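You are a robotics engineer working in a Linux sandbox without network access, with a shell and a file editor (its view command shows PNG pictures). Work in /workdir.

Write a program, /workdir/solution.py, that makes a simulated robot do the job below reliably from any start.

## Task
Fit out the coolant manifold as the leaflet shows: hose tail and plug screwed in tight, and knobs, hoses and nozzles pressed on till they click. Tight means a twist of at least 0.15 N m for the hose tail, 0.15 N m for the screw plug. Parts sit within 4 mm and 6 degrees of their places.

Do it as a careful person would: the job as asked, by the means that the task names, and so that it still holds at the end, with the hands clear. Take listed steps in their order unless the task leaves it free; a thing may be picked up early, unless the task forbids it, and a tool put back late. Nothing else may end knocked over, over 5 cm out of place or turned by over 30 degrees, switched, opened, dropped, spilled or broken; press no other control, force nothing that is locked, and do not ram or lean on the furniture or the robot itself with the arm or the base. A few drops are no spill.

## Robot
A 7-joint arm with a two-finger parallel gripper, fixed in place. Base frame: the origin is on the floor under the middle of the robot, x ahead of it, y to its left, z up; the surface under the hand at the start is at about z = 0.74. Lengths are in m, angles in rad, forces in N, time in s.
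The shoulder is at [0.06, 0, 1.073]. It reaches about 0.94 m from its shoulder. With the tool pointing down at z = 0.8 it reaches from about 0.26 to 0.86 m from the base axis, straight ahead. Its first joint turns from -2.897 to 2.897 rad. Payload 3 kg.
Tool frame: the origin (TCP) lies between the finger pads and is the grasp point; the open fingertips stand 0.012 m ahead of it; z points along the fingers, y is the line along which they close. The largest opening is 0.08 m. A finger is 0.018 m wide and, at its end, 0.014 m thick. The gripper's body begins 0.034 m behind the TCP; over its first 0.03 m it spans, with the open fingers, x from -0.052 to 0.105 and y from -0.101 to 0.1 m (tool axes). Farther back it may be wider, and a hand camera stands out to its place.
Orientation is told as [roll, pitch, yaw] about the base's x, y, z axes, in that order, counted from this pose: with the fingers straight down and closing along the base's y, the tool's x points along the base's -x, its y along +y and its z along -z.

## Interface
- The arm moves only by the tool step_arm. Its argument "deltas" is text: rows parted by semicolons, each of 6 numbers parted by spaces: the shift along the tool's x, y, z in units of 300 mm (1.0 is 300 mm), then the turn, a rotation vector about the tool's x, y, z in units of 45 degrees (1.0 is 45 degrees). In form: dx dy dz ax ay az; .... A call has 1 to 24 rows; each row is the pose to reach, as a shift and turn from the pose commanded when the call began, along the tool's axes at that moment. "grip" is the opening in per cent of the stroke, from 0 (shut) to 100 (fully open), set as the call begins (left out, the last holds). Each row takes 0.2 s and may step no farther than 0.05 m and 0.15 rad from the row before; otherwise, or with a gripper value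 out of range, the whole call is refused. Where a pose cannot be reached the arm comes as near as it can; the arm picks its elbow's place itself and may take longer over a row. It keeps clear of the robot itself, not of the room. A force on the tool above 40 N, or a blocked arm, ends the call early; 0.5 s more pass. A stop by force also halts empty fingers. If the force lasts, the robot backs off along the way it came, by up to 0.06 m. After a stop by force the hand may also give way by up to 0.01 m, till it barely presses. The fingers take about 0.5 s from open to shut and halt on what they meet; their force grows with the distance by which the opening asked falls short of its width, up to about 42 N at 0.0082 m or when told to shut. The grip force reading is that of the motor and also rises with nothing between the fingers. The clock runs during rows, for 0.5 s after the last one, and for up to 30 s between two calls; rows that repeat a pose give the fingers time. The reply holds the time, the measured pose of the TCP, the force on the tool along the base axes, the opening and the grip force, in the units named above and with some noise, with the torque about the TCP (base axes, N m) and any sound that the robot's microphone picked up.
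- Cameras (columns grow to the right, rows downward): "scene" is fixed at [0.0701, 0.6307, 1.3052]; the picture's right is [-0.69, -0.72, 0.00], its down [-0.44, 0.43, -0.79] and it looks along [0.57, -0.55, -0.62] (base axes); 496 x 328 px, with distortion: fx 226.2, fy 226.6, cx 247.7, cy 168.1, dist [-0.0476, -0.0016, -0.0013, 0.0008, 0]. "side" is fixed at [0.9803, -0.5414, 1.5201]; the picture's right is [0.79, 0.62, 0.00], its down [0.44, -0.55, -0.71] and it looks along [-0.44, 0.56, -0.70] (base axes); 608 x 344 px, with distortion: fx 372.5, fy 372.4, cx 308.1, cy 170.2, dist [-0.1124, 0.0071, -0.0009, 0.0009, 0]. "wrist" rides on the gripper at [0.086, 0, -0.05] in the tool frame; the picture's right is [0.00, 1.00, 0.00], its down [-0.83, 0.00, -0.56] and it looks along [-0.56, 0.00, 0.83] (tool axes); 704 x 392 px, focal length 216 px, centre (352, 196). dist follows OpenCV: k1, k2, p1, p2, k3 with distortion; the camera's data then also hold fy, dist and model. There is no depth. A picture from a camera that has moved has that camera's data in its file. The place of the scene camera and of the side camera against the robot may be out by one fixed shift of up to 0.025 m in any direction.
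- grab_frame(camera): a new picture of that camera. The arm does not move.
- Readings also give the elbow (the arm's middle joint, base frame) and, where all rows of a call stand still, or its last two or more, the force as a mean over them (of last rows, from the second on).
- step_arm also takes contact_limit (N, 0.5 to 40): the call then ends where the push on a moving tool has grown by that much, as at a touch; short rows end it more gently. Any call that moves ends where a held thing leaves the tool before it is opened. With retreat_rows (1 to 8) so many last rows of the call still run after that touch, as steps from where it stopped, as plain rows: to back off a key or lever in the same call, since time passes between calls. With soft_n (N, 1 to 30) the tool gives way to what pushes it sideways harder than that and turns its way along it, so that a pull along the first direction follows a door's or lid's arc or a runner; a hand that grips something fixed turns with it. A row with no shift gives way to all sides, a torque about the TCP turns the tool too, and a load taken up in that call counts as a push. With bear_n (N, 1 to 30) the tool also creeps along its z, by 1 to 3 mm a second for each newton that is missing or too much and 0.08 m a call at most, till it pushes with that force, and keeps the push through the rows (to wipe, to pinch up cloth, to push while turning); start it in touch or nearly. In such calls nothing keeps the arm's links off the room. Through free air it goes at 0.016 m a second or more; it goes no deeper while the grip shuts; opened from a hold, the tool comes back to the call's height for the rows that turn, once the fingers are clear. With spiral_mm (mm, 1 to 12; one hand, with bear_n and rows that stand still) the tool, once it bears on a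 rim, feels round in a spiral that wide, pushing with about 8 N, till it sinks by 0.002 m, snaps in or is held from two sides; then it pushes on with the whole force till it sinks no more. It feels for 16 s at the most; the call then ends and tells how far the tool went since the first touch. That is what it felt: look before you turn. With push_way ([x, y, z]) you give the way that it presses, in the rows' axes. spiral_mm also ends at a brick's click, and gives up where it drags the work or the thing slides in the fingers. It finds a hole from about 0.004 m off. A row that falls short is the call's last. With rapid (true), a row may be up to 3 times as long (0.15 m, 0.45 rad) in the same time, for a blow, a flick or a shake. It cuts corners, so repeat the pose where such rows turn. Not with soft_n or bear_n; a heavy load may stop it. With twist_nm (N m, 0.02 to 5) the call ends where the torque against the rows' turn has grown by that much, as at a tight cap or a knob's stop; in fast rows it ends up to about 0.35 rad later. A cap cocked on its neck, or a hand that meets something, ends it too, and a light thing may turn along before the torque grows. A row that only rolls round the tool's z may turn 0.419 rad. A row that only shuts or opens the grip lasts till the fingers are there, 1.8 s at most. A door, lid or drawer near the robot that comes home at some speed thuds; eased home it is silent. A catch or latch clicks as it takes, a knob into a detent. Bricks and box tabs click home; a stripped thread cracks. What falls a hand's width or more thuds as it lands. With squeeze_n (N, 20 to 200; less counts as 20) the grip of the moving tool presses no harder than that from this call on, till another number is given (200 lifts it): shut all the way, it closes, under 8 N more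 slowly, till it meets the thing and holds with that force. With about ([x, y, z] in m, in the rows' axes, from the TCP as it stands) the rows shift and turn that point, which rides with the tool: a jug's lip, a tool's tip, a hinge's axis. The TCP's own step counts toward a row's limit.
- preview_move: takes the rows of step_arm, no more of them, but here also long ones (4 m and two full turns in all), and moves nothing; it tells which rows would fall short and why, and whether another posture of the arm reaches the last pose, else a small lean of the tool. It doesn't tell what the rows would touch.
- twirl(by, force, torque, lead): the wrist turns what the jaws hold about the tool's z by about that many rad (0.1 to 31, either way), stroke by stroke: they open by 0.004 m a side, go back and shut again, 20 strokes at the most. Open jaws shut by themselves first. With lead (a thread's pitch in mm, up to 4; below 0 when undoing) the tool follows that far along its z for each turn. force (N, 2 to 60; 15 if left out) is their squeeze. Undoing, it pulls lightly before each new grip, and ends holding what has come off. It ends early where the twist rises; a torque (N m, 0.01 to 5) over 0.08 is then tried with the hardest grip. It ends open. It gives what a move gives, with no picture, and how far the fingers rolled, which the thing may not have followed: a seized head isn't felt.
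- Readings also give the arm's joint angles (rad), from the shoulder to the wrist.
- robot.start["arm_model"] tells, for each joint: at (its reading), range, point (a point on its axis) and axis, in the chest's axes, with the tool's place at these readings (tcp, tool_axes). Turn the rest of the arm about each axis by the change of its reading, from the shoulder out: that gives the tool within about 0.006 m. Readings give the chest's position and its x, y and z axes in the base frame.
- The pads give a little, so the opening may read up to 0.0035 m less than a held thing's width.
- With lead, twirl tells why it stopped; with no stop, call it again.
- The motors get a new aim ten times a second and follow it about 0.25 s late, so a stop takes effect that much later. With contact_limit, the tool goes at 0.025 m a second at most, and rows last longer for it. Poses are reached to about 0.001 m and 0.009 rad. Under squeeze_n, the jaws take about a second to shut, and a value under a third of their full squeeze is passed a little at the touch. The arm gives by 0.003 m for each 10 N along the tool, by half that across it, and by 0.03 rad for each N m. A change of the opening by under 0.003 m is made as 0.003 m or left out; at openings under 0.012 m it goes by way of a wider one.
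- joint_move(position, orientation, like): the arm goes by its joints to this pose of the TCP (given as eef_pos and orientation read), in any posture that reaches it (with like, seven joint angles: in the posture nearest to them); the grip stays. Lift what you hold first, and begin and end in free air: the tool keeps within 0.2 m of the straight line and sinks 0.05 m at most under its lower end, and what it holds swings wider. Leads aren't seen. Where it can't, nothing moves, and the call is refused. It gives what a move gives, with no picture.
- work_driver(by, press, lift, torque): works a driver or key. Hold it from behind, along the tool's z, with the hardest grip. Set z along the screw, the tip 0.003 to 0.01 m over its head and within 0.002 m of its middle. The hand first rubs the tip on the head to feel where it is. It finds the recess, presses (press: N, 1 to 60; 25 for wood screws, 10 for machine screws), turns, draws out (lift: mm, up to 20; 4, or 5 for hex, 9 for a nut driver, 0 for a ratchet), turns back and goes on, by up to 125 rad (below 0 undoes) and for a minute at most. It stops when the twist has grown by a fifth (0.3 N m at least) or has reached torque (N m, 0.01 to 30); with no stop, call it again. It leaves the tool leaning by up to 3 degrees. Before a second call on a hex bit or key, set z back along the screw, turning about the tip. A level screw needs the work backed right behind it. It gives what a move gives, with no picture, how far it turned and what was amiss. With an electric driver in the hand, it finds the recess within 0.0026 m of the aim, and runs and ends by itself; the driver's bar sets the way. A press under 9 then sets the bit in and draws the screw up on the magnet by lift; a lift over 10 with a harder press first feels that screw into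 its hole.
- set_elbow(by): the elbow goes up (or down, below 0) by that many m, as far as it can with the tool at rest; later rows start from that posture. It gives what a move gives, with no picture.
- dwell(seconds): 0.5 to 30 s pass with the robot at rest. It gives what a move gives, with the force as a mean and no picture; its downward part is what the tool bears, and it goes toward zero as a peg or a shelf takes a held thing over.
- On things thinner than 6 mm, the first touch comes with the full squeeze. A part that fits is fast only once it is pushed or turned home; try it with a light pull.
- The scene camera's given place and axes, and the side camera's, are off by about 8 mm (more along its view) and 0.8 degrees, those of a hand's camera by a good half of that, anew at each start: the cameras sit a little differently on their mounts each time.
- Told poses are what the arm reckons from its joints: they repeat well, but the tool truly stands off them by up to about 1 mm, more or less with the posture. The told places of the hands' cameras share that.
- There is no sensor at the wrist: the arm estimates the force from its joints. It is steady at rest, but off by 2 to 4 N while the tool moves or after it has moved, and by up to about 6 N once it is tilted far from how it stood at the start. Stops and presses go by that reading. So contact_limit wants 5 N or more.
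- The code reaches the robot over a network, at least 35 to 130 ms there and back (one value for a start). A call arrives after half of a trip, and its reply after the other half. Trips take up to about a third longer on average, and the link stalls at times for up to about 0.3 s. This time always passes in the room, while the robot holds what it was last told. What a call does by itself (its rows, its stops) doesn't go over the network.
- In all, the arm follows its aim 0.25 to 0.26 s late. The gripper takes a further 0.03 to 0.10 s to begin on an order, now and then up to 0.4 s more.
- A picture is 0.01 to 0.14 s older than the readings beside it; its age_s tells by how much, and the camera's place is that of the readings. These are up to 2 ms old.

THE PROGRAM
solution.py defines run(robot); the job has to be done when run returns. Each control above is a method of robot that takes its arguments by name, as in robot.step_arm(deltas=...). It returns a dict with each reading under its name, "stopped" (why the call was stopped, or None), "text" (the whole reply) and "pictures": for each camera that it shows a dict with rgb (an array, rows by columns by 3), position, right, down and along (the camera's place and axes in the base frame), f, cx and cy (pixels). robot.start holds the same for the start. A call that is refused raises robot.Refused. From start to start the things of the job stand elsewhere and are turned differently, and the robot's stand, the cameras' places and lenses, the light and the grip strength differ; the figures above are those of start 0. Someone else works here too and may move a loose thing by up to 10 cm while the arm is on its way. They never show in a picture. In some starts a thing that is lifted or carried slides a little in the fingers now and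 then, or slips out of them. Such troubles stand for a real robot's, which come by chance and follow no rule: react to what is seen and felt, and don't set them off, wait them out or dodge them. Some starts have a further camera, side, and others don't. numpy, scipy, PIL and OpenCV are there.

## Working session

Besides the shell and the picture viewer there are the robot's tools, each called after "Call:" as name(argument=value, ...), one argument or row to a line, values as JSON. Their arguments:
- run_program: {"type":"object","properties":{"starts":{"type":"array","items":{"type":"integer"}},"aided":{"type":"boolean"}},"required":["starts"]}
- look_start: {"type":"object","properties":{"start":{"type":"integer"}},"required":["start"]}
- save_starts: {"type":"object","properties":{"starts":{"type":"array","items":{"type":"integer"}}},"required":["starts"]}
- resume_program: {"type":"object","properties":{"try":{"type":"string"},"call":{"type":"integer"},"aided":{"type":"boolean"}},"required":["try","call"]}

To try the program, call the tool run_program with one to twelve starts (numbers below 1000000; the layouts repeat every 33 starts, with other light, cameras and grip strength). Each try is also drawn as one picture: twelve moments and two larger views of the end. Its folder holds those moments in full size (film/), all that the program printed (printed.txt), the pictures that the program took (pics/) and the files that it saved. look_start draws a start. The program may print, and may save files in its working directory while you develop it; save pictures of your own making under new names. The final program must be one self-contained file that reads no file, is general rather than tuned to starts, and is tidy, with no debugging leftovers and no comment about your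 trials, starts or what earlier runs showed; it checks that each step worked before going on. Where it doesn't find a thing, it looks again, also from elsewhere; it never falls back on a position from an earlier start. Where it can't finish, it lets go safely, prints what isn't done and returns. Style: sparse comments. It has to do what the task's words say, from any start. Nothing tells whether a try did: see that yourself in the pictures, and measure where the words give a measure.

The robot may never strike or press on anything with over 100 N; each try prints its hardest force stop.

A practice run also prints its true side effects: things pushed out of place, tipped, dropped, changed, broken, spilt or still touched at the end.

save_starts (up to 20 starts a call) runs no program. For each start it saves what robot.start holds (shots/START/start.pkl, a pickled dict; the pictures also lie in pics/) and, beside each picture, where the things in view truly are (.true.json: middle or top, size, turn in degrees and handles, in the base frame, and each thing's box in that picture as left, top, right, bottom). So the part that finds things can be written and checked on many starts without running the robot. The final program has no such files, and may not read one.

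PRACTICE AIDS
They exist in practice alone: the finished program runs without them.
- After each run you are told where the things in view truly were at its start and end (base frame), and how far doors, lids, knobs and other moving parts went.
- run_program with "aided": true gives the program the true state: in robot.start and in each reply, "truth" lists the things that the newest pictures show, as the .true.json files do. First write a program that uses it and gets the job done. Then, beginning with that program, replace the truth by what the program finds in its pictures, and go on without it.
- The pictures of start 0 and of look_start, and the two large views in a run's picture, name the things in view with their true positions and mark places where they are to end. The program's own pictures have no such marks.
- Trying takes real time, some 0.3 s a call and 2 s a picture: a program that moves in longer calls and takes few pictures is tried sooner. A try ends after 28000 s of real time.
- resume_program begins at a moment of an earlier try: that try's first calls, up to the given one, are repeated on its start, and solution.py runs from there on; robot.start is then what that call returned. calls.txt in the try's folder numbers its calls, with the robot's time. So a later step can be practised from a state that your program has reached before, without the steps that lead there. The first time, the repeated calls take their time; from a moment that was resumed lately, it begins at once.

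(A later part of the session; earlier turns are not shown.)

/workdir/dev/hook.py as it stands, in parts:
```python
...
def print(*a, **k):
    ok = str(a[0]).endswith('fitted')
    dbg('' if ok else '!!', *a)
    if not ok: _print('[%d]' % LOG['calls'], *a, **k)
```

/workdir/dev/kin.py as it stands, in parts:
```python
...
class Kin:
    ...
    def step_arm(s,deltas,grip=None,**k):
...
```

Call:
run_program(
  starts=[603117,624893,655430,681276,702948,739551],
  aided=false,
)

```text
start 603117: the program ran to its end; ended at 1517 s after 748 calls; force stops 0; side effects: none; picture: runs/034_start603117/film.png
truly, at the start (base frame, m): hose tail middle [0.513, 0.403, 0.751], turned -151.0 degrees; screw plug middle [0.675, 0.394, 0.749], turned -54.0 degrees; tap knob middle [0.705, 0.289, 0.773], turned -51.0 degrees; tap knob middle [0.745, 0.223, 0.773], turned -49.0 degrees; tap knob middle [0.775, 0.188, 0.773], turned -45.0 degrees; short hose middle [0.404, 0.665, 0.8], turned -45.0 degrees; medium hose middle [0.312, 0.757, 0.82], turned -45.0 degrees; long hose middle [0.358, 0.711, 0.84], turned -45.0 degrees; round nozzle middle [0.366, 0.63, 0.787], turned -51.0 degrees; flat nozzle middle [0.305, 0.658, 0.789], turned -45.0 degrees; bent nozzle middle [0.264, 0.699, 0.786], turned -45.0 degrees
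truly, at the end (base frame, m): hose tail middle [0.457, 0.544, 0.789], turned 166.0 degrees; screw plug middle [0.615, 0.386, 0.775], turned 37.0 degrees; tap knob middle [0.482, 0.489, 0.789], turned 9.0 degrees; tap knob middle [0.521, 0.45, 0.789], turned 11.0 degrees; tap knob middle [0.56, 0.411, 0.789], turned 105.0 degrees; short hose middle [0.511, 0.518, 0.816], turned -135.0 degrees; medium hose middle [0.55, 0.479, 0.836], turned -102.0 degrees; long hose middle [0.589, 0.44, 0.856], turned 0.0 degrees; round nozzle middle [0.511, 0.518, 0.863], turned 39.0 degrees; flat nozzle middle [0.55, 0.479, 0.905], turned -44.0 degrees; bent nozzle middle [0.594, 0.435, 0.943], turned -45.0 degrees
hose tail fitted
plug fitted
knob fitted
knob fitted
knob fitted
short hose fitted
medium hose fitted
long hose fitted
round nozzle fitted
flat nozzle fitted
bent nozzle fitted
The manifold is fitted out.

start 624893: the program ran to its end; ended at 2001 s after 1007 calls; force stops 0; side effects: none; picture: runs/034_start624893/film.png
truly, at the start (base frame, m): hose tail middle [0.726, -0.068, 0.751], turned 130.0 degrees; screw plug middle [0.546, -0.361, 0.749], turned -61.0 degrees; tap knob middle [0.692, -0.262, 0.773], turned -112.0 degrees; tap knob middle [0.689, -0.339, 0.773], turned -78.0 degrees; tap knob middle [0.631, -0.365, 0.773], turned -90.0 degrees; short hose middle [0.705, 0.235, 0.8], turned -90.0 degrees; medium hose middle [0.705, 0.365, 0.82], turned -90.0 degrees; long hose middle [0.705, 0.3, 0.84], turned -90.0 degrees; round nozzle middle [0.65, 0.234, 0.787], turned -91.0 degrees; flat nozzle middle [0.631, 0.3, 0.789], turned -90.0 degrees; bent nozzle middle [0.631, 0.358, 0.786], turned -90.0 degrees
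truly, at the end (base frame, m): hose tail middle [0.658, 0.112, 0.789], turned 117.0 degrees; screw plug middle [0.658, -0.112, 0.775], turned -142.0 degrees; tap knob middle [0.637, 0.0, 0.789], turned -36.0 degrees; tap knob middle [0.637, 0.055, 0.789], turned -33.0 degrees; tap knob middle [0.637, -0.055, 0.789], turned 60.0 degrees; short hose middle [0.678, 0.055, 0.816], turned -180.0 degrees; medium hose middle [0.678, 0.0, 0.836], turned -147.0 degrees; long hose middle [0.678, -0.055, 0.856], turned -90.0 degrees; round nozzle middle [0.678, 0.055, 0.863], turned -1.0 degrees; flat nozzle middle [0.678, 0.0, 0.905], turned -90.0 degrees; bent nozzle middle [0.678, -0.062, 0.942], turned -87.0 degrees
the arm was stopped: stopped in row 4: the held thing left the tool; the commanded pose is now the measured one
the arm was stopped: stopped in row 16: the held thing left the tool; the commanded pose is now the measured one
hose tail fitted
plug fitted
knob fitted
knob fitted
knob fitted
short hose fitted
medium hose fitted
long hose fitted
round nozzle fitted
flat nozzle fitted
bent nozzle fitted
The manifold is fitted out.

start 655430: the program ran to its end; ended at 1713 s after 800 calls; force stops 0; side effects: none; picture: runs/034_start655430/film.png
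truly, at the start (base frame, m): hose tail middle [0.714, -0.2, 0.751], turned 108.0 degrees; screw plug middle [0.627, -0.509, 0.749], turned 68.0 degrees; tap knob middle [0.654, -0.3, 0.773], turned -66.0 degrees; tap knob middle [0.672, -0.362, 0.773], turned -106.0 degrees; tap knob middle [0.631, -0.415, 0.773], turned -90.0 degrees; short hose middle [0.705, 0.185, 0.8], turned -90.0 degrees; medium hose middle [0.705, 0.315, 0.82], turned -90.0 degrees; long hose middle [0.705, 0.25, 0.84], turned -90.0 degrees; round nozzle middle [0.66, 0.19, 0.787], turned -103.0 degrees; flat nozzle middle [0.631, 0.25, 0.789], turned -90.0 degrees; bent nozzle middle [0.631, 0.308, 0.786], turned -90.0 degrees
truly, at the end (base frame, m): hose tail middle [0.658, 0.062, 0.789], turned 165.0 degrees; screw plug middle [0.658, -0.162, 0.775], turned -43.0 degrees; tap knob middle [0.637, 0.005, 0.789], turned -67.0 degrees; tap knob middle [0.637, -0.105, 0.789], turned 14.0 degrees; tap knob middle [0.637, -0.05, 0.789], turned 61.0 degrees; short hose middle [0.678, 0.005, 0.816], turned -180.0 degrees; medium hose middle [0.678, -0.05, 0.836], turned -146.0 degrees; long hose middle [0.678, -0.105, 0.856], turned -90.0 degrees; round nozzle middle [0.678, 0.005, 0.863], turned -13.0 degrees; flat nozzle middle [0.678, -0.05, 0.906], turned -90.0 degrees; bent nozzle middle [0.678, -0.112, 0.942], turned -90.0 degrees
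the hose tail has slid in the fingers
hose tail fitted
plug fitted
knob fitted
knob fitted
something has been moved
knob fitted
short hose fitted
medium hose fitted
long hose fitted
round nozzle fitted
flat nozzle fitted
bent nozzle fitted
The manifold is fitted out.

start 681276: the program ran to its end; ended at 1377 s after 685 calls; force stops 1, the hardest at 40 N; side effects: none; picture: runs/034_start681276/film.png
truly, at the start (base frame, m): hose tail middle [0.565, -0.469, 0.751], turned -27.0 degrees; screw plug middle [0.725, -0.149, 0.749], turned -84.0 degrees; tap knob middle [0.631, -0.335, 0.773], turned -90.0 degrees; tap knob middle [0.69, -0.351, 0.773], turned -63.0 degrees; tap knob middle [0.632, -0.438, 0.773], turned -67.0 degrees; short hose middle [0.705, 0.135, 0.8], turned -90.0 degrees; medium hose middle [0.705, 0.265, 0.82], turned -90.0 degrees; long hose middle [0.705, 0.2, 0.84], turned -90.0 degrees; round nozzle middle [0.654, 0.141, 0.787], turned -89.0 degrees; flat nozzle middle [0.631, 0.2, 0.789], turned -90.0 degrees; bent nozzle middle [0.631, 0.258, 0.786], turned -90.0 degrees
truly, at the end (base frame, m): hose tail middle [0.658, 0.012, 0.789], turned 180.0 degrees; screw plug middle [0.658, -0.212, 0.775], turned 2.0 degrees; tap knob middle [0.637, -0.045, 0.789], turned -30.0 degrees; tap knob middle [0.637, -0.155, 0.789], turned 13.0 degrees; tap knob middle [0.637, -0.1, 0.789], turned 7.0 degrees; short hose middle [0.678, -0.045, 0.816], turned -180.0 degrees; medium hose middle [0.678, -0.1, 0.836], turned -148.0 degrees; long hose middle [0.678, -0.155, 0.856], turned -90.0 degrees; round nozzle middle [0.678, -0.045, 0.863], turned -14.0 degrees; flat nozzle middle [0.678, -0.1, 0.905], turned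 -90.0 degrees; bent nozzle middle [0.678, -0.162, 0.942], turned -90.0 degrees
hose tail fitted
plug fitted
knob fitted
knob fitted
knob fitted
short hose fitted
medium hose fitted
long hose fitted
round nozzle fitted
flat nozzle fitted
bent nozzle fitted
The manifold is fitted out.

start 702948: the program ran to its end; ended at 1620 s after 797 calls; force stops 0; side effects: none; picture: runs/034_start702948/film.png
truly, at the start (base frame, m): hose tail middle [0.851, 0.339, 0.751], turned 134.0 degrees; screw plug middle [0.588, 0.302, 0.749], turned -56.0 degrees; tap knob middle [0.757, 0.303, 0.773], turned -27.0 degrees; tap knob middle [0.807, 0.255, 0.773], turned -43.0 degrees; tap knob middle [0.778, 0.204, 0.773], turned -34.0 degrees; short hose middle [0.403, 0.665, 0.8], turned -45.0 degrees; medium hose middle [0.311, 0.757, 0.82], turned -45.0 degrees; long hose middle [0.357, 0.711, 0.84], turned -45.0 degrees; round nozzle middle [0.367, 0.638, 0.787], turned -50.0 degrees; flat nozzle middle [0.304, 0.658, 0.789], turned -45.0 degrees; bent nozzle middle [0.263, 0.699, 0.786], turned -45.0 degrees
truly, at the end (base frame, m): hose tail middle [0.457, 0.544, 0.789], turned -74.0 degrees; screw plug middle [0.615, 0.386, 0.775], turned 63.0 degrees; tap knob middle [0.482, 0.489, 0.789], turned -57.0 degrees; tap knob middle [0.56, 0.412, 0.789], turned -58.0 degrees; tap knob middle [0.521, 0.45, 0.789], turned -34.0 degrees; short hose middle [0.511, 0.518, 0.816], turned -135.0 degrees; medium hose middle [0.55, 0.479, 0.836], turned -103.0 degrees; long hose middle [0.589, 0.441, 0.856], turned 0.0 degrees; round nozzle middle [0.511, 0.518, 0.863], turned 38.0 degrees; flat nozzle middle [0.55, 0.479, 0.905], turned -45.0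 degrees; bent nozzle middle [0.594, 0.436, 0.942], turned -45.0 degrees; leaflet middle [0.692, 0.601, 0.873], turned -37.0 degrees
the arm was stopped: stopped in row 10: the held thing left the tool; the commanded pose is now the measured one
hose tail fitted
plug fitted
knob fitted
knob fitted
knob fitted
short hose fitted
medium hose fitted
long hose fitted
round nozzle fitted
flat nozzle fitted
bent nozzle fitted
The manifold is fitted out.

start 739551: the program ran to its end; ended at 1475 s after 719 calls; force stops 0; side effects: none; picture: runs/034_start739551/film.png
truly, at the start (base frame, m): hose tail middle [0.69, 0.194, 0.751], turned 39.0 degrees; screw plug middle [0.694, 0.476, 0.749], turned -162.0 degrees; tap knob middle [0.752, 0.292, 0.773], turned -19.0 degrees; tap knob middle [0.729, 0.233, 0.773], turned -45.0 degrees; tap knob middle [0.812, 0.241, 0.773], turned -47.0 degrees; short hose middle [0.404, 0.665, 0.8], turned -45.0 degrees; medium hose middle [0.312, 0.757, 0.82], turned -45.0 degrees; long hose middle [0.358, 0.711, 0.84], turned -45.0 degrees; round nozzle middle [0.362, 0.643, 0.787], turned -56.0 degrees; flat nozzle middle [0.305, 0.658, 0.789], turned -45.0 degrees; bent nozzle middle [0.264, 0.699, 0.786], turned -45.0 degrees
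truly, at the end (base frame, m): hose tail middle [0.457, 0.544, 0.789], turned -90.0 degrees; screw plug middle [0.615, 0.386, 0.775], turned -42.0 degrees; tap knob middle [0.521, 0.45, 0.789], turned 25.0 degrees; tap knob middle [0.482, 0.489, 0.789], turned 12.0 degrees; tap knob middle [0.56, 0.411, 0.789], turned -2.0 degrees; short hose middle [0.511, 0.518, 0.816], turned -135.0 degrees; medium hose middle [0.55, 0.479, 0.836], turned -102.0 degrees; long hose middle [0.589, 0.44, 0.856], turned -1.0 degrees; round nozzle middle [0.511, 0.518, 0.863], turned 19.0 degrees; flat nozzle middle [0.55, 0.479, 0.905], turned -45.0 degrees; bent nozzle middle [0.594, 0.436, 0.942], turned -43.0 degrees
hose tail fitted
plug fitted
knob fitted
knob fitted
knob fitted
short hose fitted
medium hose fitted
long hose fitted
round nozzle fitted
flat nozzle fitted
bent nozzle fitted
The manifold is fitted out.
```

Call:
run_program(
  starts=[771004,803319,846662,879125,914470,958803],
  aided=false,
)

```text
start 771004: the program ran to its end; ended at 1514 s after 759 calls; force stops 0; side effects: none; picture: runs/035_start771004/film.png
truly, at the start (base frame, m): hose tail middle [0.712, 0.144, 0.751], turned 155.0 degrees; screw plug middle [0.815, 0.357, 0.749], turned 95.0 degrees; tap knob middle [0.751, 0.292, 0.773], turned -25.0 degrees; tap knob middle [0.729, 0.233, 0.773], turned -45.0 degrees; tap knob middle [0.79, 0.203, 0.773], turned -43.0 degrees; short hose middle [0.404, 0.665, 0.8], turned -45.0 degrees; medium hose middle [0.312, 0.757, 0.82], turned -45.0 degrees; long hose middle [0.358, 0.711, 0.84], turned -45.0 degrees; round nozzle middle [0.351, 0.612, 0.787], turned -45.0 degrees; flat nozzle middle [0.305, 0.658,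 0.789], turned -45.0 degrees; bent nozzle middle [0.264, 0.699, 0.786], turned -45.0 degrees
truly, at the end (base frame, m): hose tail middle [0.457, 0.544, 0.789], turned 163.0 degrees; screw plug middle [0.615, 0.386, 0.775], turned 63.0 degrees; tap knob middle [0.521, 0.45, 0.789], turned 19.0 degrees; tap knob middle [0.482, 0.489, 0.789], turned -31.0 degrees; tap knob middle [0.56, 0.411, 0.789], turned 2.0 degrees; short hose middle [0.511, 0.518, 0.816], turned -135.0 degrees; medium hose middle [0.55, 0.479, 0.836], turned -103.0 degrees; long hose middle [0.589, 0.44, 0.856], turned 0.0 degrees; round nozzle middle [0.511, 0.518, 0.863], turned 90.0 degrees; flat nozzle middle [0.55, 0.479, 0.905], turned -45.0 degrees; bent nozzle middle [0.594, 0.436, 0.942], turned -45.0 degrees
hose tail fitted
plug fitted
knob fitted
knob fitted
knob fitted
short hose fitted
medium hose fitted
long hose fitted
round nozzle fitted
flat nozzle fitted
bent nozzle fitted
The manifold is fitted out.

start 803319: the program ran to its end; ended at 1705 s after 843 calls; force stops 0; side effects: none; picture: runs/035_start803319/film.png
truly, at the start (base frame, m): hose tail middle [0.774, -0.011, 0.751], turned -126.0 degrees; screw plug middle [0.559, -0.414, 0.749], turned 88.0 degrees; tap knob middle [0.655, -0.25, 0.773], turned -91.0 degrees; tap knob middle [0.681, -0.331, 0.773], turned -89.0 degrees; tap knob middle [0.631, -0.365, 0.773], turned -90.0 degrees; short hose middle [0.705, 0.235, 0.8], turned -90.0 degrees; medium hose middle [0.705, 0.365, 0.82], turned -90.0 degrees; long hose middle [0.705, 0.3, 0.84], turned -90.0 degrees; round nozzle middle [0.66, 0.242, 0.787], turned -101.0 degrees; flat nozzle middle [0.631, 0.3, 0.789], turned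 -90.0 degrees; bent nozzle middle [0.631, 0.358, 0.786], turned -90.0 degrees
truly, at the end (base frame, m): hose tail middle [0.658, 0.112, 0.789], turned 149.0 degrees; screw plug middle [0.658, -0.112, 0.775], turned 162.0 degrees; tap knob middle [0.637, 0.055, 0.789], turned -76.0 degrees; tap knob middle [0.637, 0.0, 0.789], turned -44.0 degrees; tap knob middle [0.637, -0.055, 0.789], turned 60.0 degrees; short hose middle [0.678, 0.055, 0.816], turned 180.0 degrees; medium hose middle [0.678, 0.0, 0.836], turned -147.0 degrees; long hose middle [0.678, -0.055, 0.856], turned -90.0 degrees; round nozzle middle [0.678, 0.055, 0.863], turned -102.0 degrees; flat nozzle middle [0.678, 0.0, 0.905], turned -90.0 degrees; bent nozzle middle [0.678, -0.062, 0.942], turned -91.0 degrees
hose tail fitted
plug fitted
knob fitted
knob fitted
knob fitted
short hose fitted
medium hose fitted
long hose fitted
the round nozzle is not in the hand
round nozzle fitted
flat nozzle fitted
bent nozzle fitted
The manifold is fitted out.

start 846662: the program ran to its end; ended at 2025 s after 966 calls; force stops 0; side effects: none; picture: runs/035_start846662/film.png
truly, at the start (base frame, m): hose tail middle [0.872, 0.298, 0.751], turned 31.0 degrees; screw plug middle [0.924, 0.129, 0.749], turned 169.0 degrees; tap knob middle [0.744, 0.249, 0.773], turned -59.0 degrees; tap knob middle [0.764, 0.197, 0.773], turned -45.0 degrees; tap knob middle [0.834, 0.228, 0.773], turned -31.0 degrees; short hose middle [0.439, 0.63, 0.8], turned -45.0 degrees; medium hose middle [0.347, 0.722, 0.82], turned -45.0 degrees; long hose middle [0.393, 0.676, 0.84], turned -45.0 degrees; round nozzle middle [0.386, 0.577, 0.787], turned -45.0 degrees; flat nozzle middle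 [0.34, 0.623, 0.789], turned -45.0 degrees; bent nozzle middle [0.299, 0.664, 0.786], turned -45.0 degrees
truly, at the end (base frame, m): hose tail middle [0.492, 0.509, 0.789], turned -135.0 degrees; screw plug middle [0.651, 0.351, 0.775], turned 30.0 degrees; tap knob middle [0.518, 0.454, 0.789], turned -58.0 degrees; tap knob middle [0.595, 0.376, 0.789], turned -158.0 degrees; tap knob middle [0.556, 0.415, 0.789], turned -16.0 degrees; short hose middle [0.547, 0.483, 0.816], turned -135.0 degrees; medium hose middle [0.585, 0.444, 0.836], turned -102.0 degrees; long hose middle [0.624, 0.405, 0.856], turned 0.0 degrees; round nozzle middle [0.547, 0.483, 0.863], turned 90.0 degrees; flat nozzle middle [0.586, 0.444, 0.905], turned -44.0 degrees; bent nozzle middle [0.629, 0.4, 0.942], turned -44.0 degrees; leaflet middle [0.738, 0.56, 0.873], turned -51.0 degrees
hose tail fitted
plug fitted
knob fitted
knob fitted
knob fitted
short hose fitted
medium hose fitted
long hose fitted
round nozzle fitted
flat nozzle fitted
bent nozzle fitted
The manifold is fitted out.

start 879125: the program ran to its end; ended at 1770 s after 857 calls; force stops 0; side effects: none; picture: runs/035_start879125/film.png
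truly, at the start (base frame, m): hose tail middle [0.726, -0.068, 0.751], turned 130.0 degrees; screw plug middle [0.546, -0.361, 0.749], turned -61.0 degrees; tap knob middle [0.692, -0.262, 0.773], turned -112.0 degrees; tap knob middle [0.689, -0.339, 0.773], turned -78.0 degrees; tap knob middle [0.631, -0.365, 0.773], turned -90.0 degrees; short hose middle [0.705, 0.235, 0.8], turned -90.0 degrees; medium hose middle [0.705, 0.365, 0.82], turned -90.0 degrees; long hose middle [0.705, 0.3, 0.84], turned -90.0 degrees; round nozzle middle [0.65, 0.234, 0.787], turned -91.0 degrees; flat nozzle middle [0.631, 0.3, 0.789], turned -90.0 degrees; bent nozzle middle [0.631, 0.358, 0.786], turned -90.0 degrees
truly, at the end (base frame, m): hose tail middle [0.658, 0.112, 0.789], turned 58.0 degrees; screw plug middle [0.658, -0.112, 0.775], turned -137.0 degrees; tap knob middle [0.637, 0.055, 0.789], turned -67.0 degrees; tap knob middle [0.637, -0.055, 0.789], turned -3.0 degrees; tap knob middle [0.637, 0.0, 0.789], turned 31.0 degrees; short hose middle [0.678, 0.055, 0.816], turned 179.0 degrees; medium hose middle [0.678, 0.0, 0.836], turned 32.0 degrees; long hose middle [0.678, -0.055, 0.856], turned -90.0 degrees; round nozzle middle [0.678, 0.055, 0.863], turned 0.0 degrees; flat nozzle middle [0.678, 0.0, 0.905], turned -90.0 degrees; bent nozzle middle [0.678, -0.062, 0.942], turned -90.0 degrees
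hose tail fitted
plug fitted
knob fitted
knob fitted
knob fitted
short hose fitted
the medium hose stayed behind
long hose fitted
medium hose fitted
round nozzle fitted
flat nozzle fitted
bent nozzle fitted
The manifold is fitted out.

start 914470: the program ran to its end; ended at 1520 s after 741 calls; force stops 0; side effects: none; picture: runs/035_start914470/film.png
truly, at the start (base frame, m): hose tail middle [0.855, 0.16, 0.751], turned 83.0 degrees; screw plug middle [0.716, 0.423, 0.749], turned 171.0 degrees; tap knob middle [0.698, 0.296, 0.773], turned -48.0 degrees; tap knob middle [0.747, 0.252, 0.773], turned -29.0 degrees; tap knob middle [0.786, 0.211, 0.773], turned -54.0 degrees; short hose middle [0.404, 0.665, 0.8], turned -45.0 degrees; medium hose middle [0.312, 0.757, 0.82], turned -45.0 degrees; long hose middle [0.358, 0.711, 0.84], turned -45.0 degrees; round nozzle middle [0.363, 0.634, 0.787], turned -63.0 degrees; flat nozzle middle [0.305, 0.658, 0.789], turned -45.0 degrees; bent nozzle middle [0.264, 0.699, 0.786], turned -45.0 degrees
truly, at the end (base frame, m): hose tail middle [0.457, 0.544, 0.789], turned 105.0 degrees; screw plug middle [0.615, 0.386, 0.775], turned -70.0 degrees; tap knob middle [0.521, 0.45, 0.789], turned -63.0 degrees; tap knob middle [0.482, 0.489, 0.789], turned 15.0 degrees; tap knob middle [0.56, 0.411, 0.789], turned -115.0 degrees; short hose middle [0.511, 0.518, 0.816], turned -135.0 degrees; medium hose middle [0.55, 0.479, 0.836], turned -102.0 degrees; long hose middle [0.589, 0.44, 0.856], turned 0.0 degrees; round nozzle middle [0.511, 0.518, 0.863], turned 12.0 degrees; flat nozzle middle [0.55, 0.479, 0.905], turned -45.0 degrees; bent nozzle middle [0.594, 0.436, 0.942],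 turned -45.0 degrees
hose tail fitted
plug fitted
knob fitted
knob fitted
knob fitted
short hose fitted
medium hose fitted
long hose fitted
round nozzle fitted
flat nozzle fitted
bent nozzle fitted
The manifold is fitted out.

start 958803: the program ran to its end; ended at 1681 s after 868 calls; force stops 0; side effects: none; picture: runs/035_start958803/film.png
truly, at the start (base frame, m): hose tail middle [0.69, 0.195, 0.751], turned 39.0 degrees; screw plug middle [0.694, 0.476, 0.749], turned -162.0 degrees; tap knob middle [0.752, 0.292, 0.773], turned -19.0 degrees; tap knob middle [0.729, 0.234, 0.773], turned -45.0 degrees; tap knob middle [0.812, 0.241, 0.773], turned -47.0 degrees; short hose middle [0.403, 0.665, 0.8], turned -45.0 degrees; medium hose middle [0.311, 0.757, 0.82], turned -45.0 degrees; long hose middle [0.357, 0.711, 0.84], turned -45.0 degrees; round nozzle middle [0.362, 0.643, 0.787], turned -56.0 degrees; flat nozzle middle [0.304, 0.658, 0.789], turned -45.0 degrees; bent nozzle middle [0.263, 0.699, 0.786], turned -45.0 degrees
truly, at the end (base frame, m): hose tail middle [0.457, 0.544, 0.789], turned 163.0 degrees; screw plug middle [0.615, 0.386, 0.775], turned 109.0 degrees; tap knob middle [0.482, 0.489, 0.789], turned -34.0 degrees; tap knob middle [0.521, 0.45, 0.789], turned -30.0 degrees; tap knob middle [0.56, 0.412, 0.789], turned -31.0 degrees; short hose middle [0.511, 0.518, 0.816], turned -135.0 degrees; medium hose middle [0.55, 0.479, 0.836], turned -26.0 degrees; long hose middle [0.589, 0.441, 0.856], turned 0.0 degrees; round nozzle middle [0.511, 0.518, 0.863], turned 20.0 degrees; flat nozzle middle [0.55, 0.48, 0.905], turned -45.0 degrees; bent nozzle middle [0.594, 0.436, 0.942], turned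 -46.0 degrees
hose tail fitted
the plug has slid in the fingers
the plug has slid in the fingers
plug fitted
knob fitted
knob fitted
knob fitted
short hose fitted
the medium hose stayed behind
long hose fitted
medium hose fitted
round nozzle fitted
flat nozzle fitted
bent nozzle fitted
The manifold is fitted out.
```

View /workdir/runs/034_start624893/film.png

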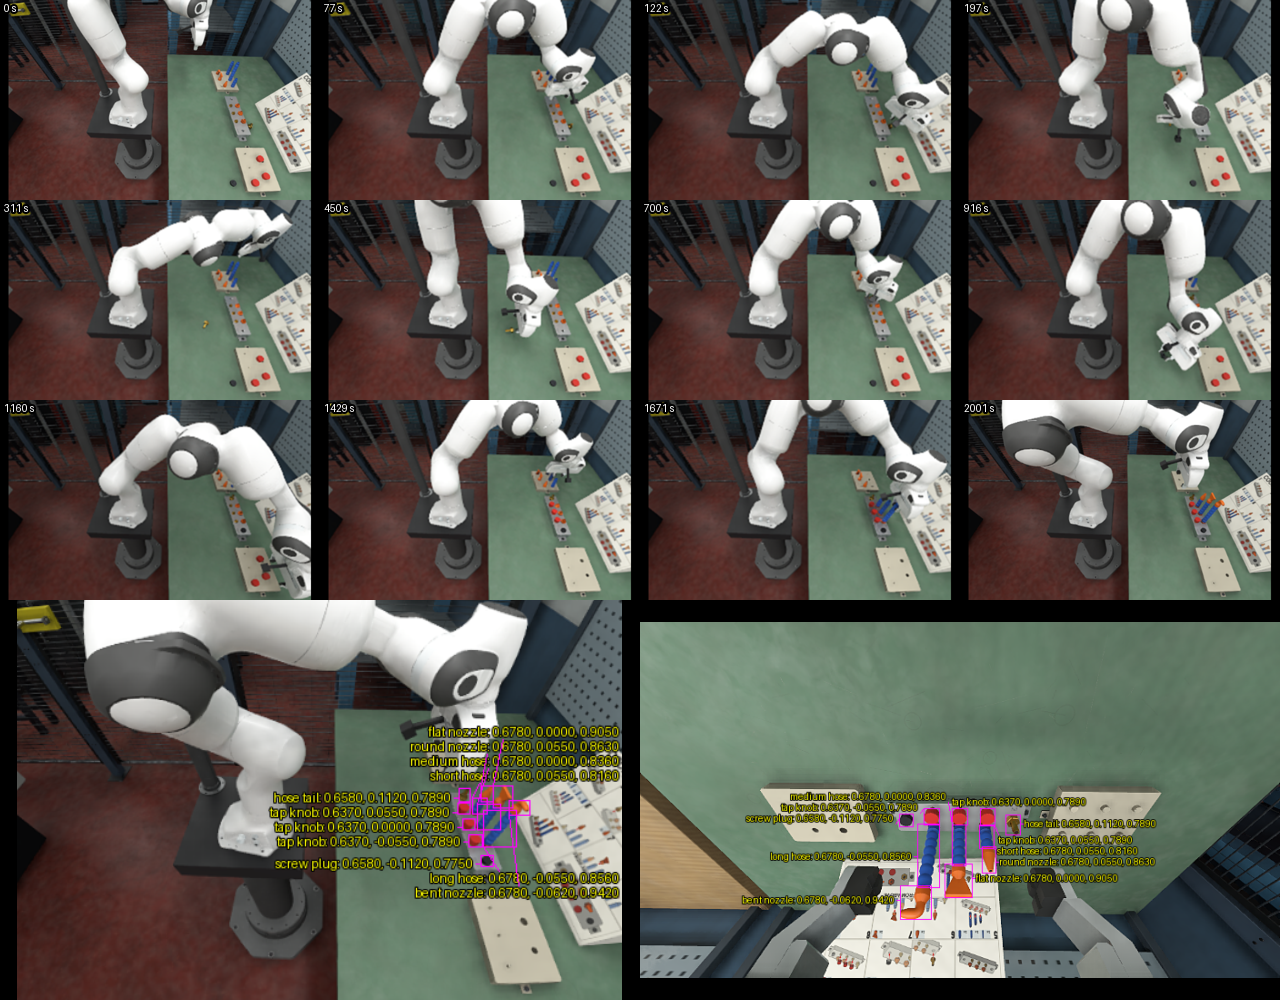

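```bash
cd /workdir; cmp solution.py dev/final_b.py && echo same; ls runs/034_start681276 runs/035_start803319 | head -30; head -3 runs/034_start681276/calls.txt | cut -c1-300; grep -n -i -E "stop|force" runs/034_start681276/calls.txt | cut -c1-260 | head -20; echo; cat runs/034_start681276/printed.txt; echo; wc -l runs/035_start803319/calls.txt; grep -n -E "grab_frame|grip" runs/035_start803319/calls.txt | tail -75 | sed -E 's/deltas=[^,]*,?//' | cut -c1-140
```

```text
same
runs/034_start681276:
calls.txt
film
film.png
pics
printed.txt
solution.py

runs/035_start803319:
calls.txt
film
film.png
pics
printed.txt
solution.py
1 0.1 s grab_frame
2 1.4 s step_arm
3 4.2 s step_arm

hose tail fitted
plug fitted
knob fitted
knob fitted
knob fitted
short hose fitted
medium hose fitted
long hose fitted
round nozzle fitted
flat nozzle fitted
bent nozzle fitted
The manifold is fitted out.

843 runs/035_start803319/calls.txt
300:300 784.4 s grab_frame
303:303 788.5 s grab_frame
316:316 807.4 s grab_frame
318:318 811.1 s grab_frame
348:348 853.5 s grab_frame
350:350 858.4 s grab_frame
352:352 862.5 s grab_frame
354:354 867.4 s grab_frame
357:357 874.4 s grab_frame
366:366 887.9 s grab_frame
369:369 895.0 s grab_frame
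402:402 942.1 s grab_frame
404:404 947.0 s grab_frame
406:406 951.1 s grab_frame
408:408 955.8 s grab_frame
411:411 962.1 s grab_frame
419:419 975.1 s grab_frame
423:423 983.4 s grab_frame
458:458 1032.5 s grab_frame
460:460 1038.0 s grab_frame
462:462 1042.3 s grab_frame
465:465 1050.2 s grab_frame
468:468 1055.9 s grab_frame
481:481 1075.6 s grab_frame
485:485 1084.4 s grab_frame
520:520 1133.9 s grab_frame
523:523 1141.8 s grab_frame
525:525 1145.3 s grab_frame
528:528 1152.4 s grab_frame
531:531 1156.9 s grab_frame
544:544 1176.7 s grab_frame
548:548 1185.3 s grab_frame
580:580 1230.8 s grab_frame
583:583 1237.9 s grab_frame
585:585 1241.8 s grab_frame
587:587 1246.7 s grab_frame
590:590 1251.1 s grab_frame
604:604 1276.0 s grab_frame
606:606 1279.3 s grab_frame
608:608 1282.6 s grab_frame
610:610 1285.7 s grab_frame
612:612 1291.2 s grab_frame
614:614 1295.6 s grab_frame
617:617 1303.2 s grab_frame
619:619 1307.2 s grab_frame
621:621 1312.3 s grab_frame
624:624 1324.3 s grab_frame
626:626 1329.2 s grab_frame
629:629 1336.9 s grab_frame
642:642 1356.1 s grab_frame
649:649 1379.0 s grab_frame
671:671 1414.8 s grab_frame
673:673 1419.7 s grab_frame
677:677 1428.4 s grab_frame
690:690 1448.3 s grab_frame
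694:694 1458.0 s grab_frame
725:725 1503.8 s grab_frame
727:727 1508.6 s grab_frame
729:729 1511.8 s grab_frame
731:731 1516.7 s grab_frame
734:734 1521.2 s grab_frame
743:743 1534.9 s grab_frame
746:746 1541.6 s grab_frame
773:773 1580.7 s grab_frame
775:775 1585.6 s grab_frame
777:777 1589.7 s grab_frame
779:779 1594.6 s grab_frame
783:783 1604.9 s grab_frame
796:796 1624.9 s grab_frame
799:799 1632.3 s grab_frame
834:834 1683.4 s grab_frame
836:836 1688.3 s grab_frame
838:838 1691.7 s grab_frame
840:840 1696.2 s grab_frame
842:842 1700.6 s grab_frame
```

View /workdir/runs/035_start803319/film.png

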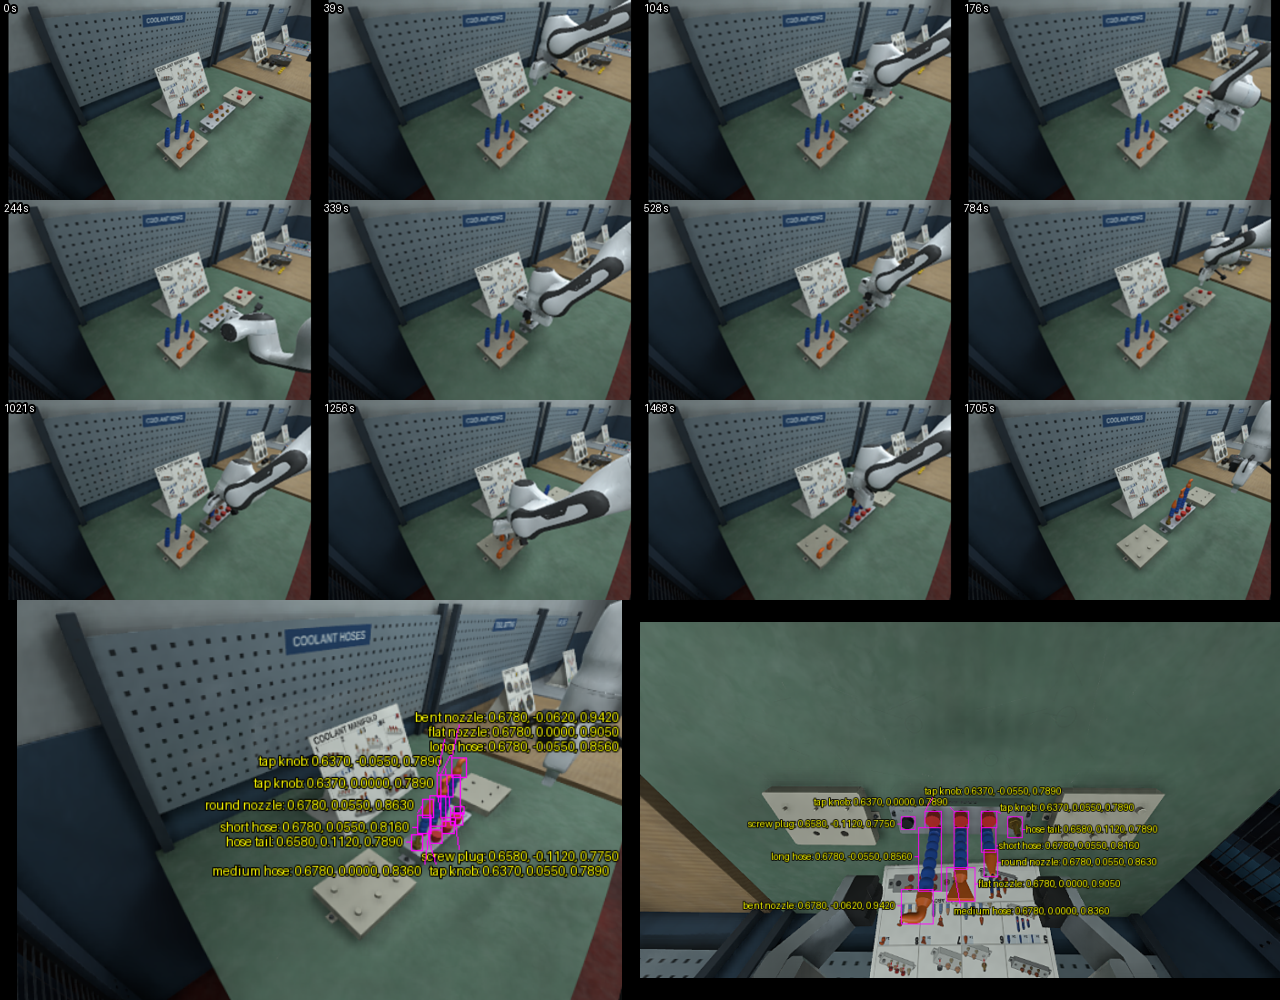

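```bash
cd /workdir; sed -n 585,606p runs/035_start803319/calls.txt; ls runs/035_start803319/pics | grep png | wc -l; python3 - <<'E'
import glob,re
from PIL import Image
d='runs/035_start803319'
calls=[l.split() for l in open(d+'/calls.txt')]
grabs=[int(c[0]) for c in calls if c[-1]=='grab_frame']
fs=sorted(glob.glob(d+'/pics/*wrist.png'))
print(len(grabs),len(fs),fs[:3],fs[-3:])
off=len(fs)-len(grabs)
sel=[587,590,604,606,626,629]
ims=[Image.open(fs[grabs.index(c)+off]) for c in sel]
w,h=ims[0].size
M=Image.new('RGB',(2*w,3*h))
for k,i in enumerate(ims): M.paste(i,(k%2*w,k//2*h))
M.save('pics/round803319.png')
ds=sorted(glob.glob('runs/03[45]_start*'))
M=Image.new('RGB',(3*640,4*360))
for k,d in enumerate(ds):
    i=Image.open(d+'/film.png'); W,H=i.size
    M.paste(i.crop((W//2,int(H*.62),W,int(H*.98))).resize((640,360)),(k%3*640,k//3*360))
M.save('pics/ends12.png'); print(ds)
E
```

```text
585 1241.8 s grab_frame
586 1246.6 s step_arm
587 1246.7 s grab_frame
588 1248.8 s step_arm
589 1251.0 s step_arm
590 1251.1 s grab_frame
591 1254.8 s step_arm
592 1256.1 s step_arm
593 1257.5 s step_arm
594 1258.9 s step_arm
595 1260.2 s step_arm
596 1261.6 s step_arm
597 1263.4 s step_arm
598 1264.8 s step_arm
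599 1266.1 s step_arm
600 1267.5 s step_arm
601 1269.6 s step_arm
602 1270.7 s set_elbow
603 1275.9 s step_arm
604 1276.0 s grab_frame
605 1279.2 s step_arm
606 1279.3 s grab_frame
131
128 129 ['runs/035_start803319/pics/000_wrist.png', 'runs/035_start803319/pics/001_wrist.png', 'runs/035_start803319/pics/005_wrist.png'] ['runs/035_start803319/pics/896_wrist.png', 'runs/035_start803319/pics/898_wrist.png', 'runs/035_start803319/pics/900_wrist.png']
['runs/034_start603117', 'runs/034_start624893', 'runs/034_start655430', 'runs/034_start681276', 'runs/034_start702948', 'runs/034_start739551', 'runs/035_start771004', 'runs/035_start803319', 'runs/035_start846662', 'runs/035_start879125', 'runs/035_start914470', 'runs/035_start958803']
```

View /workdir/pics/round803319.png

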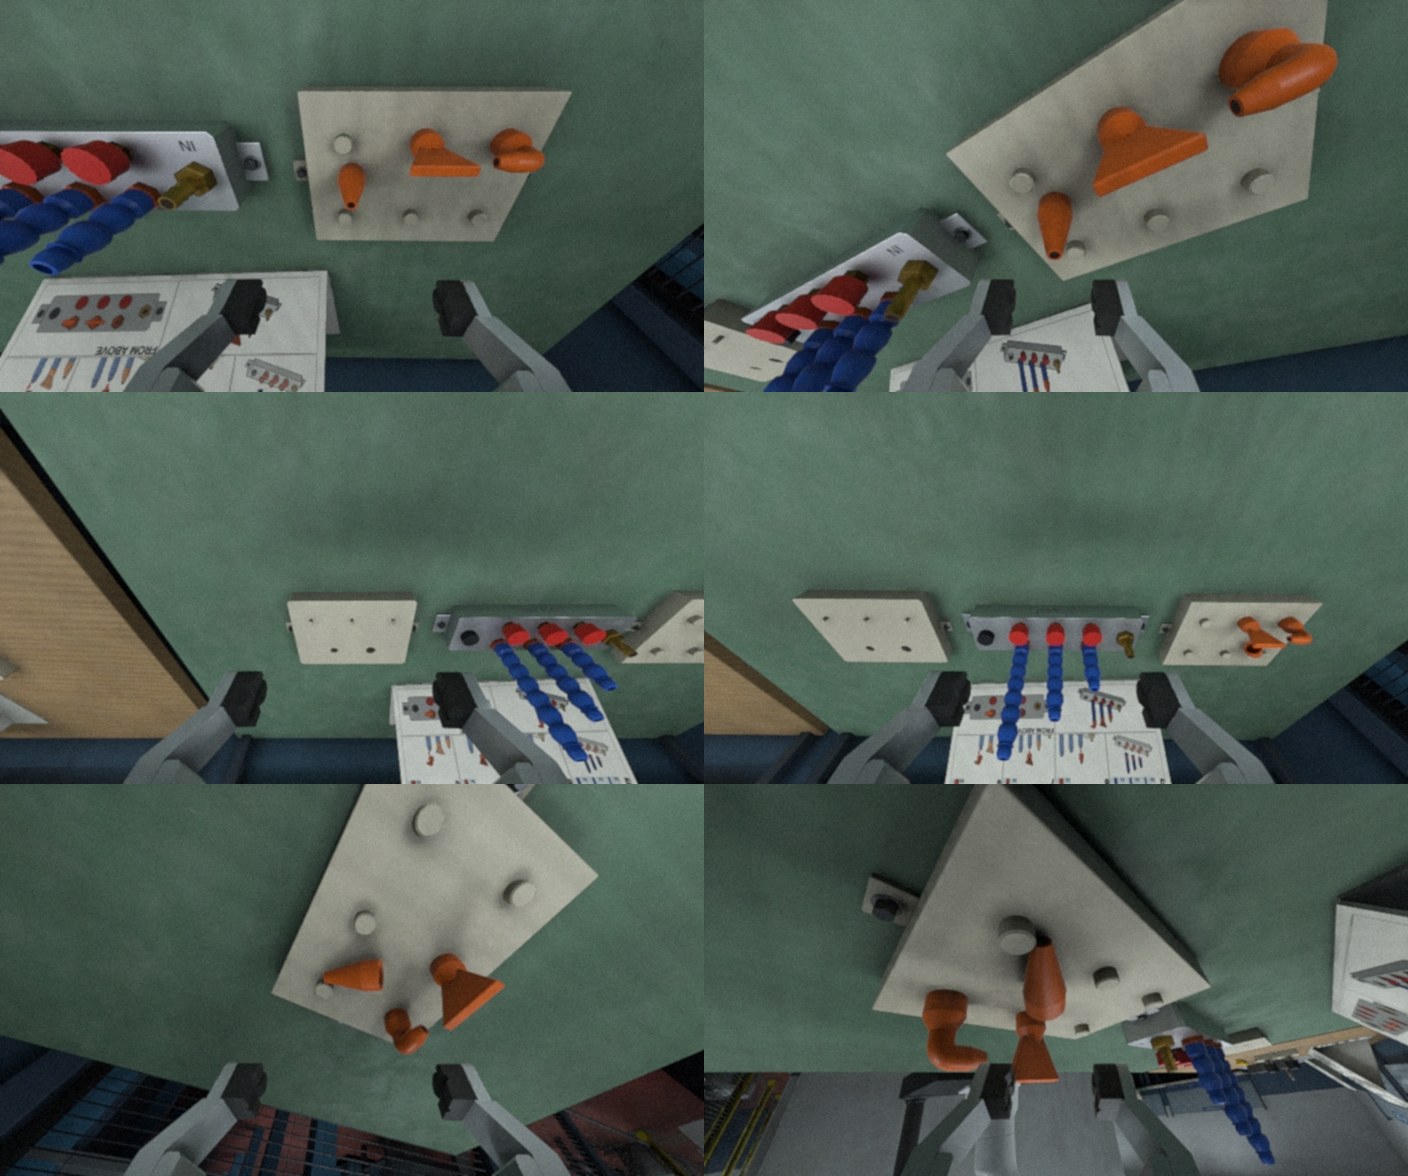

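View /workdir/pics/ends12.png

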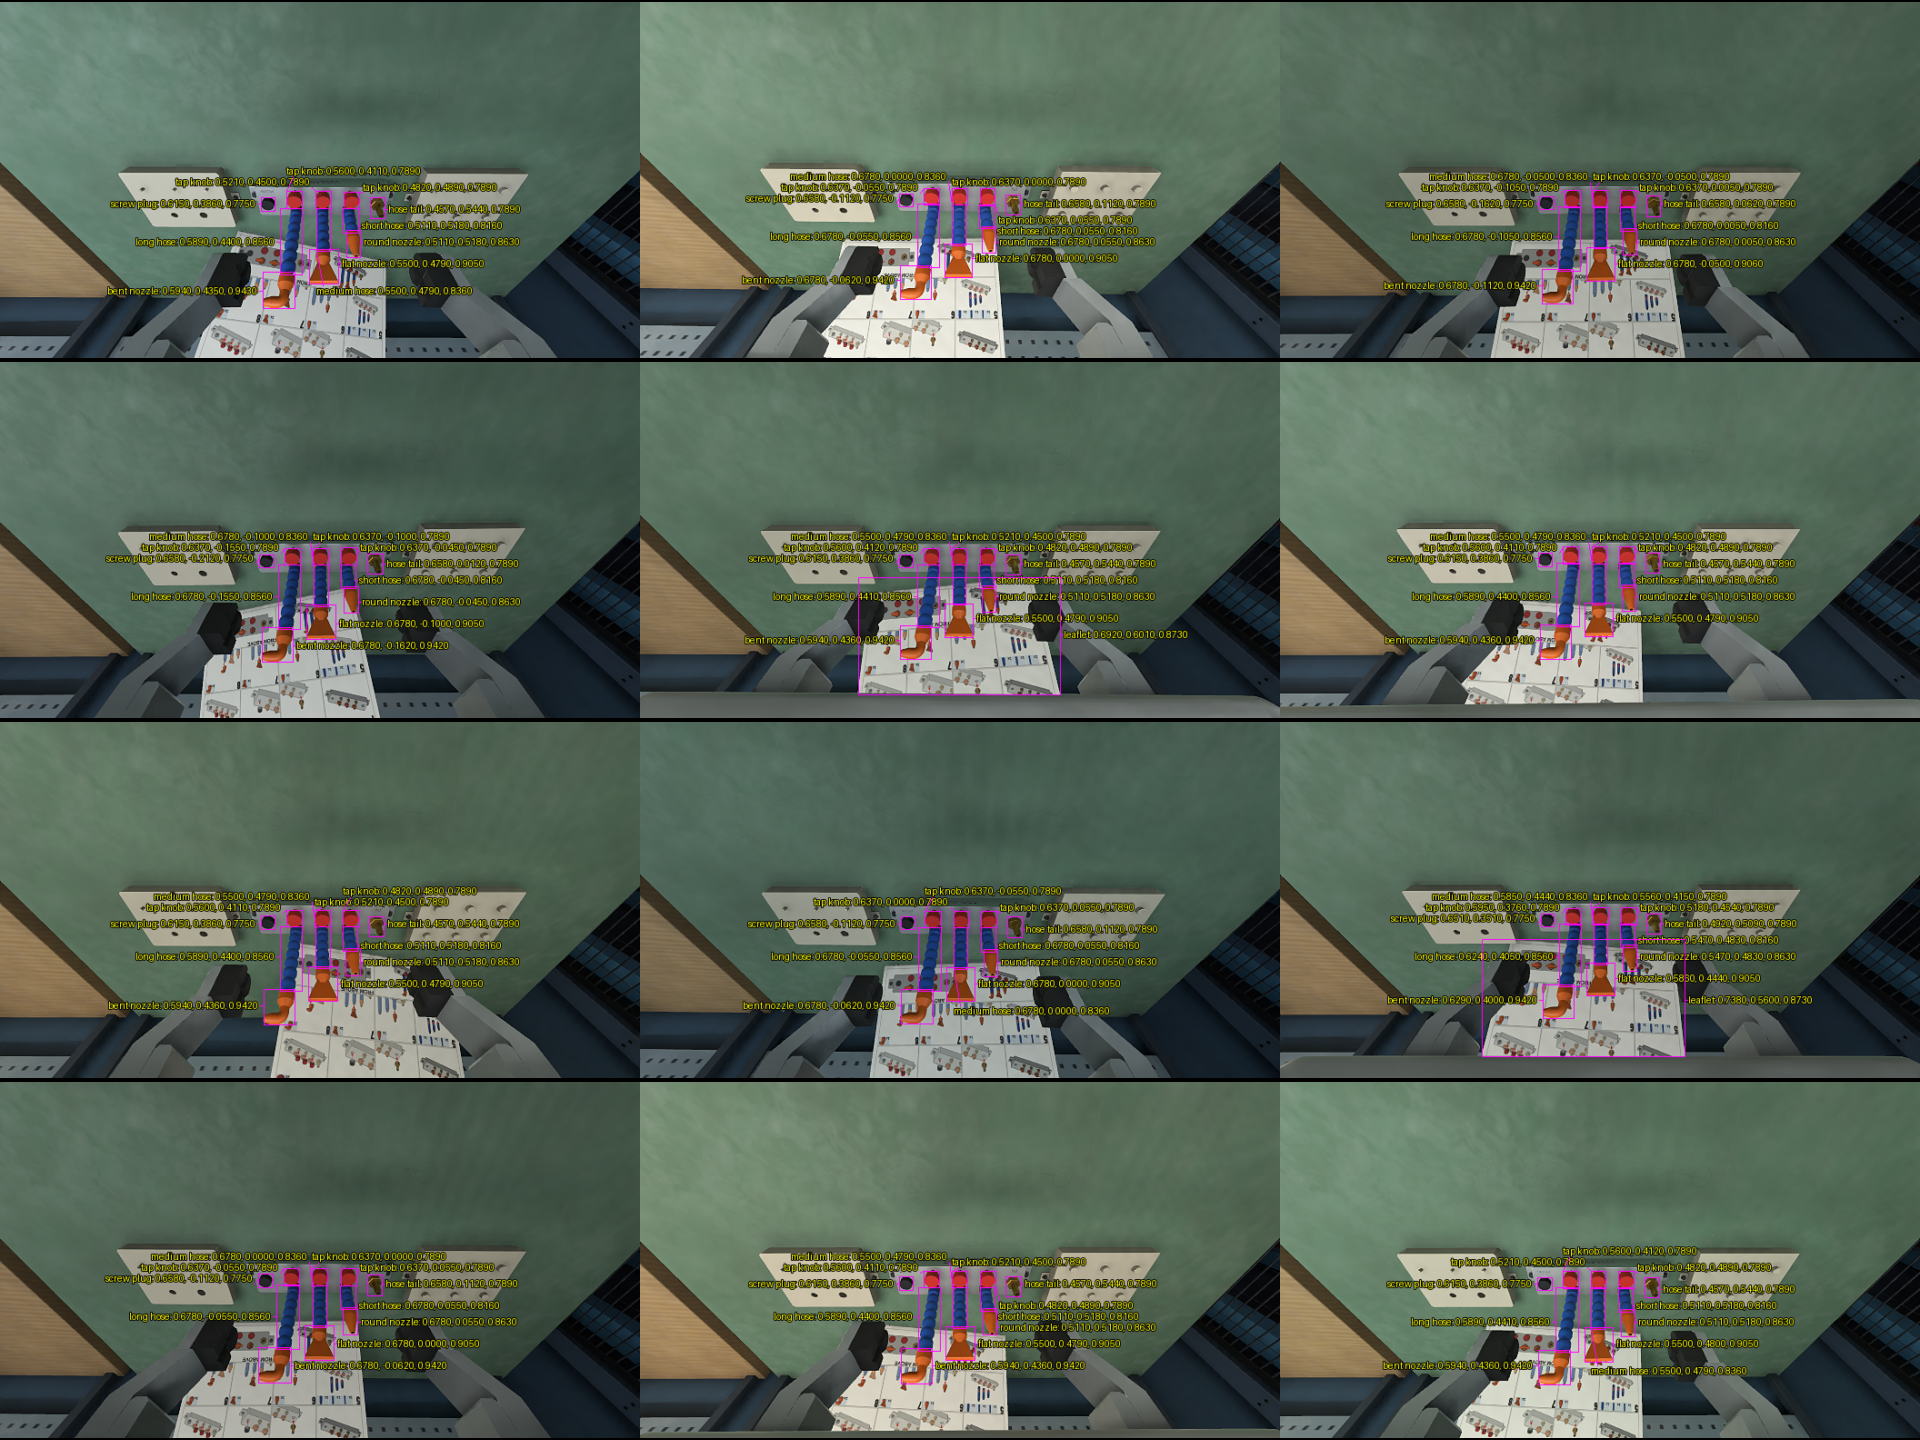

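```bash
cd /workdir; cat > solution.py <<'E'
def show(tag, r):
    print(tag, {k: r.get(k) for k in ('time_s', 'eef_pos', 'orientation', 'ft_force', 'finger_gap', 'grip_force', 'stopped', 'heard')})
    for t in r.get('truth') or []:
        if 'round' in str(t):
            print('   ', t)


def run(robot):
    show('start', robot.start)
    print(robot.start.get('text'))
    show('look', robot.grab_frame(camera='wrist'))
    show('shut', robot.step_arm(deltas='; '.join(['0 0 0 0 0 0'] * 5), grip=0))
    show('look', robot.grab_frame(camera='wrist'))
E
```

```text
(no output)
```

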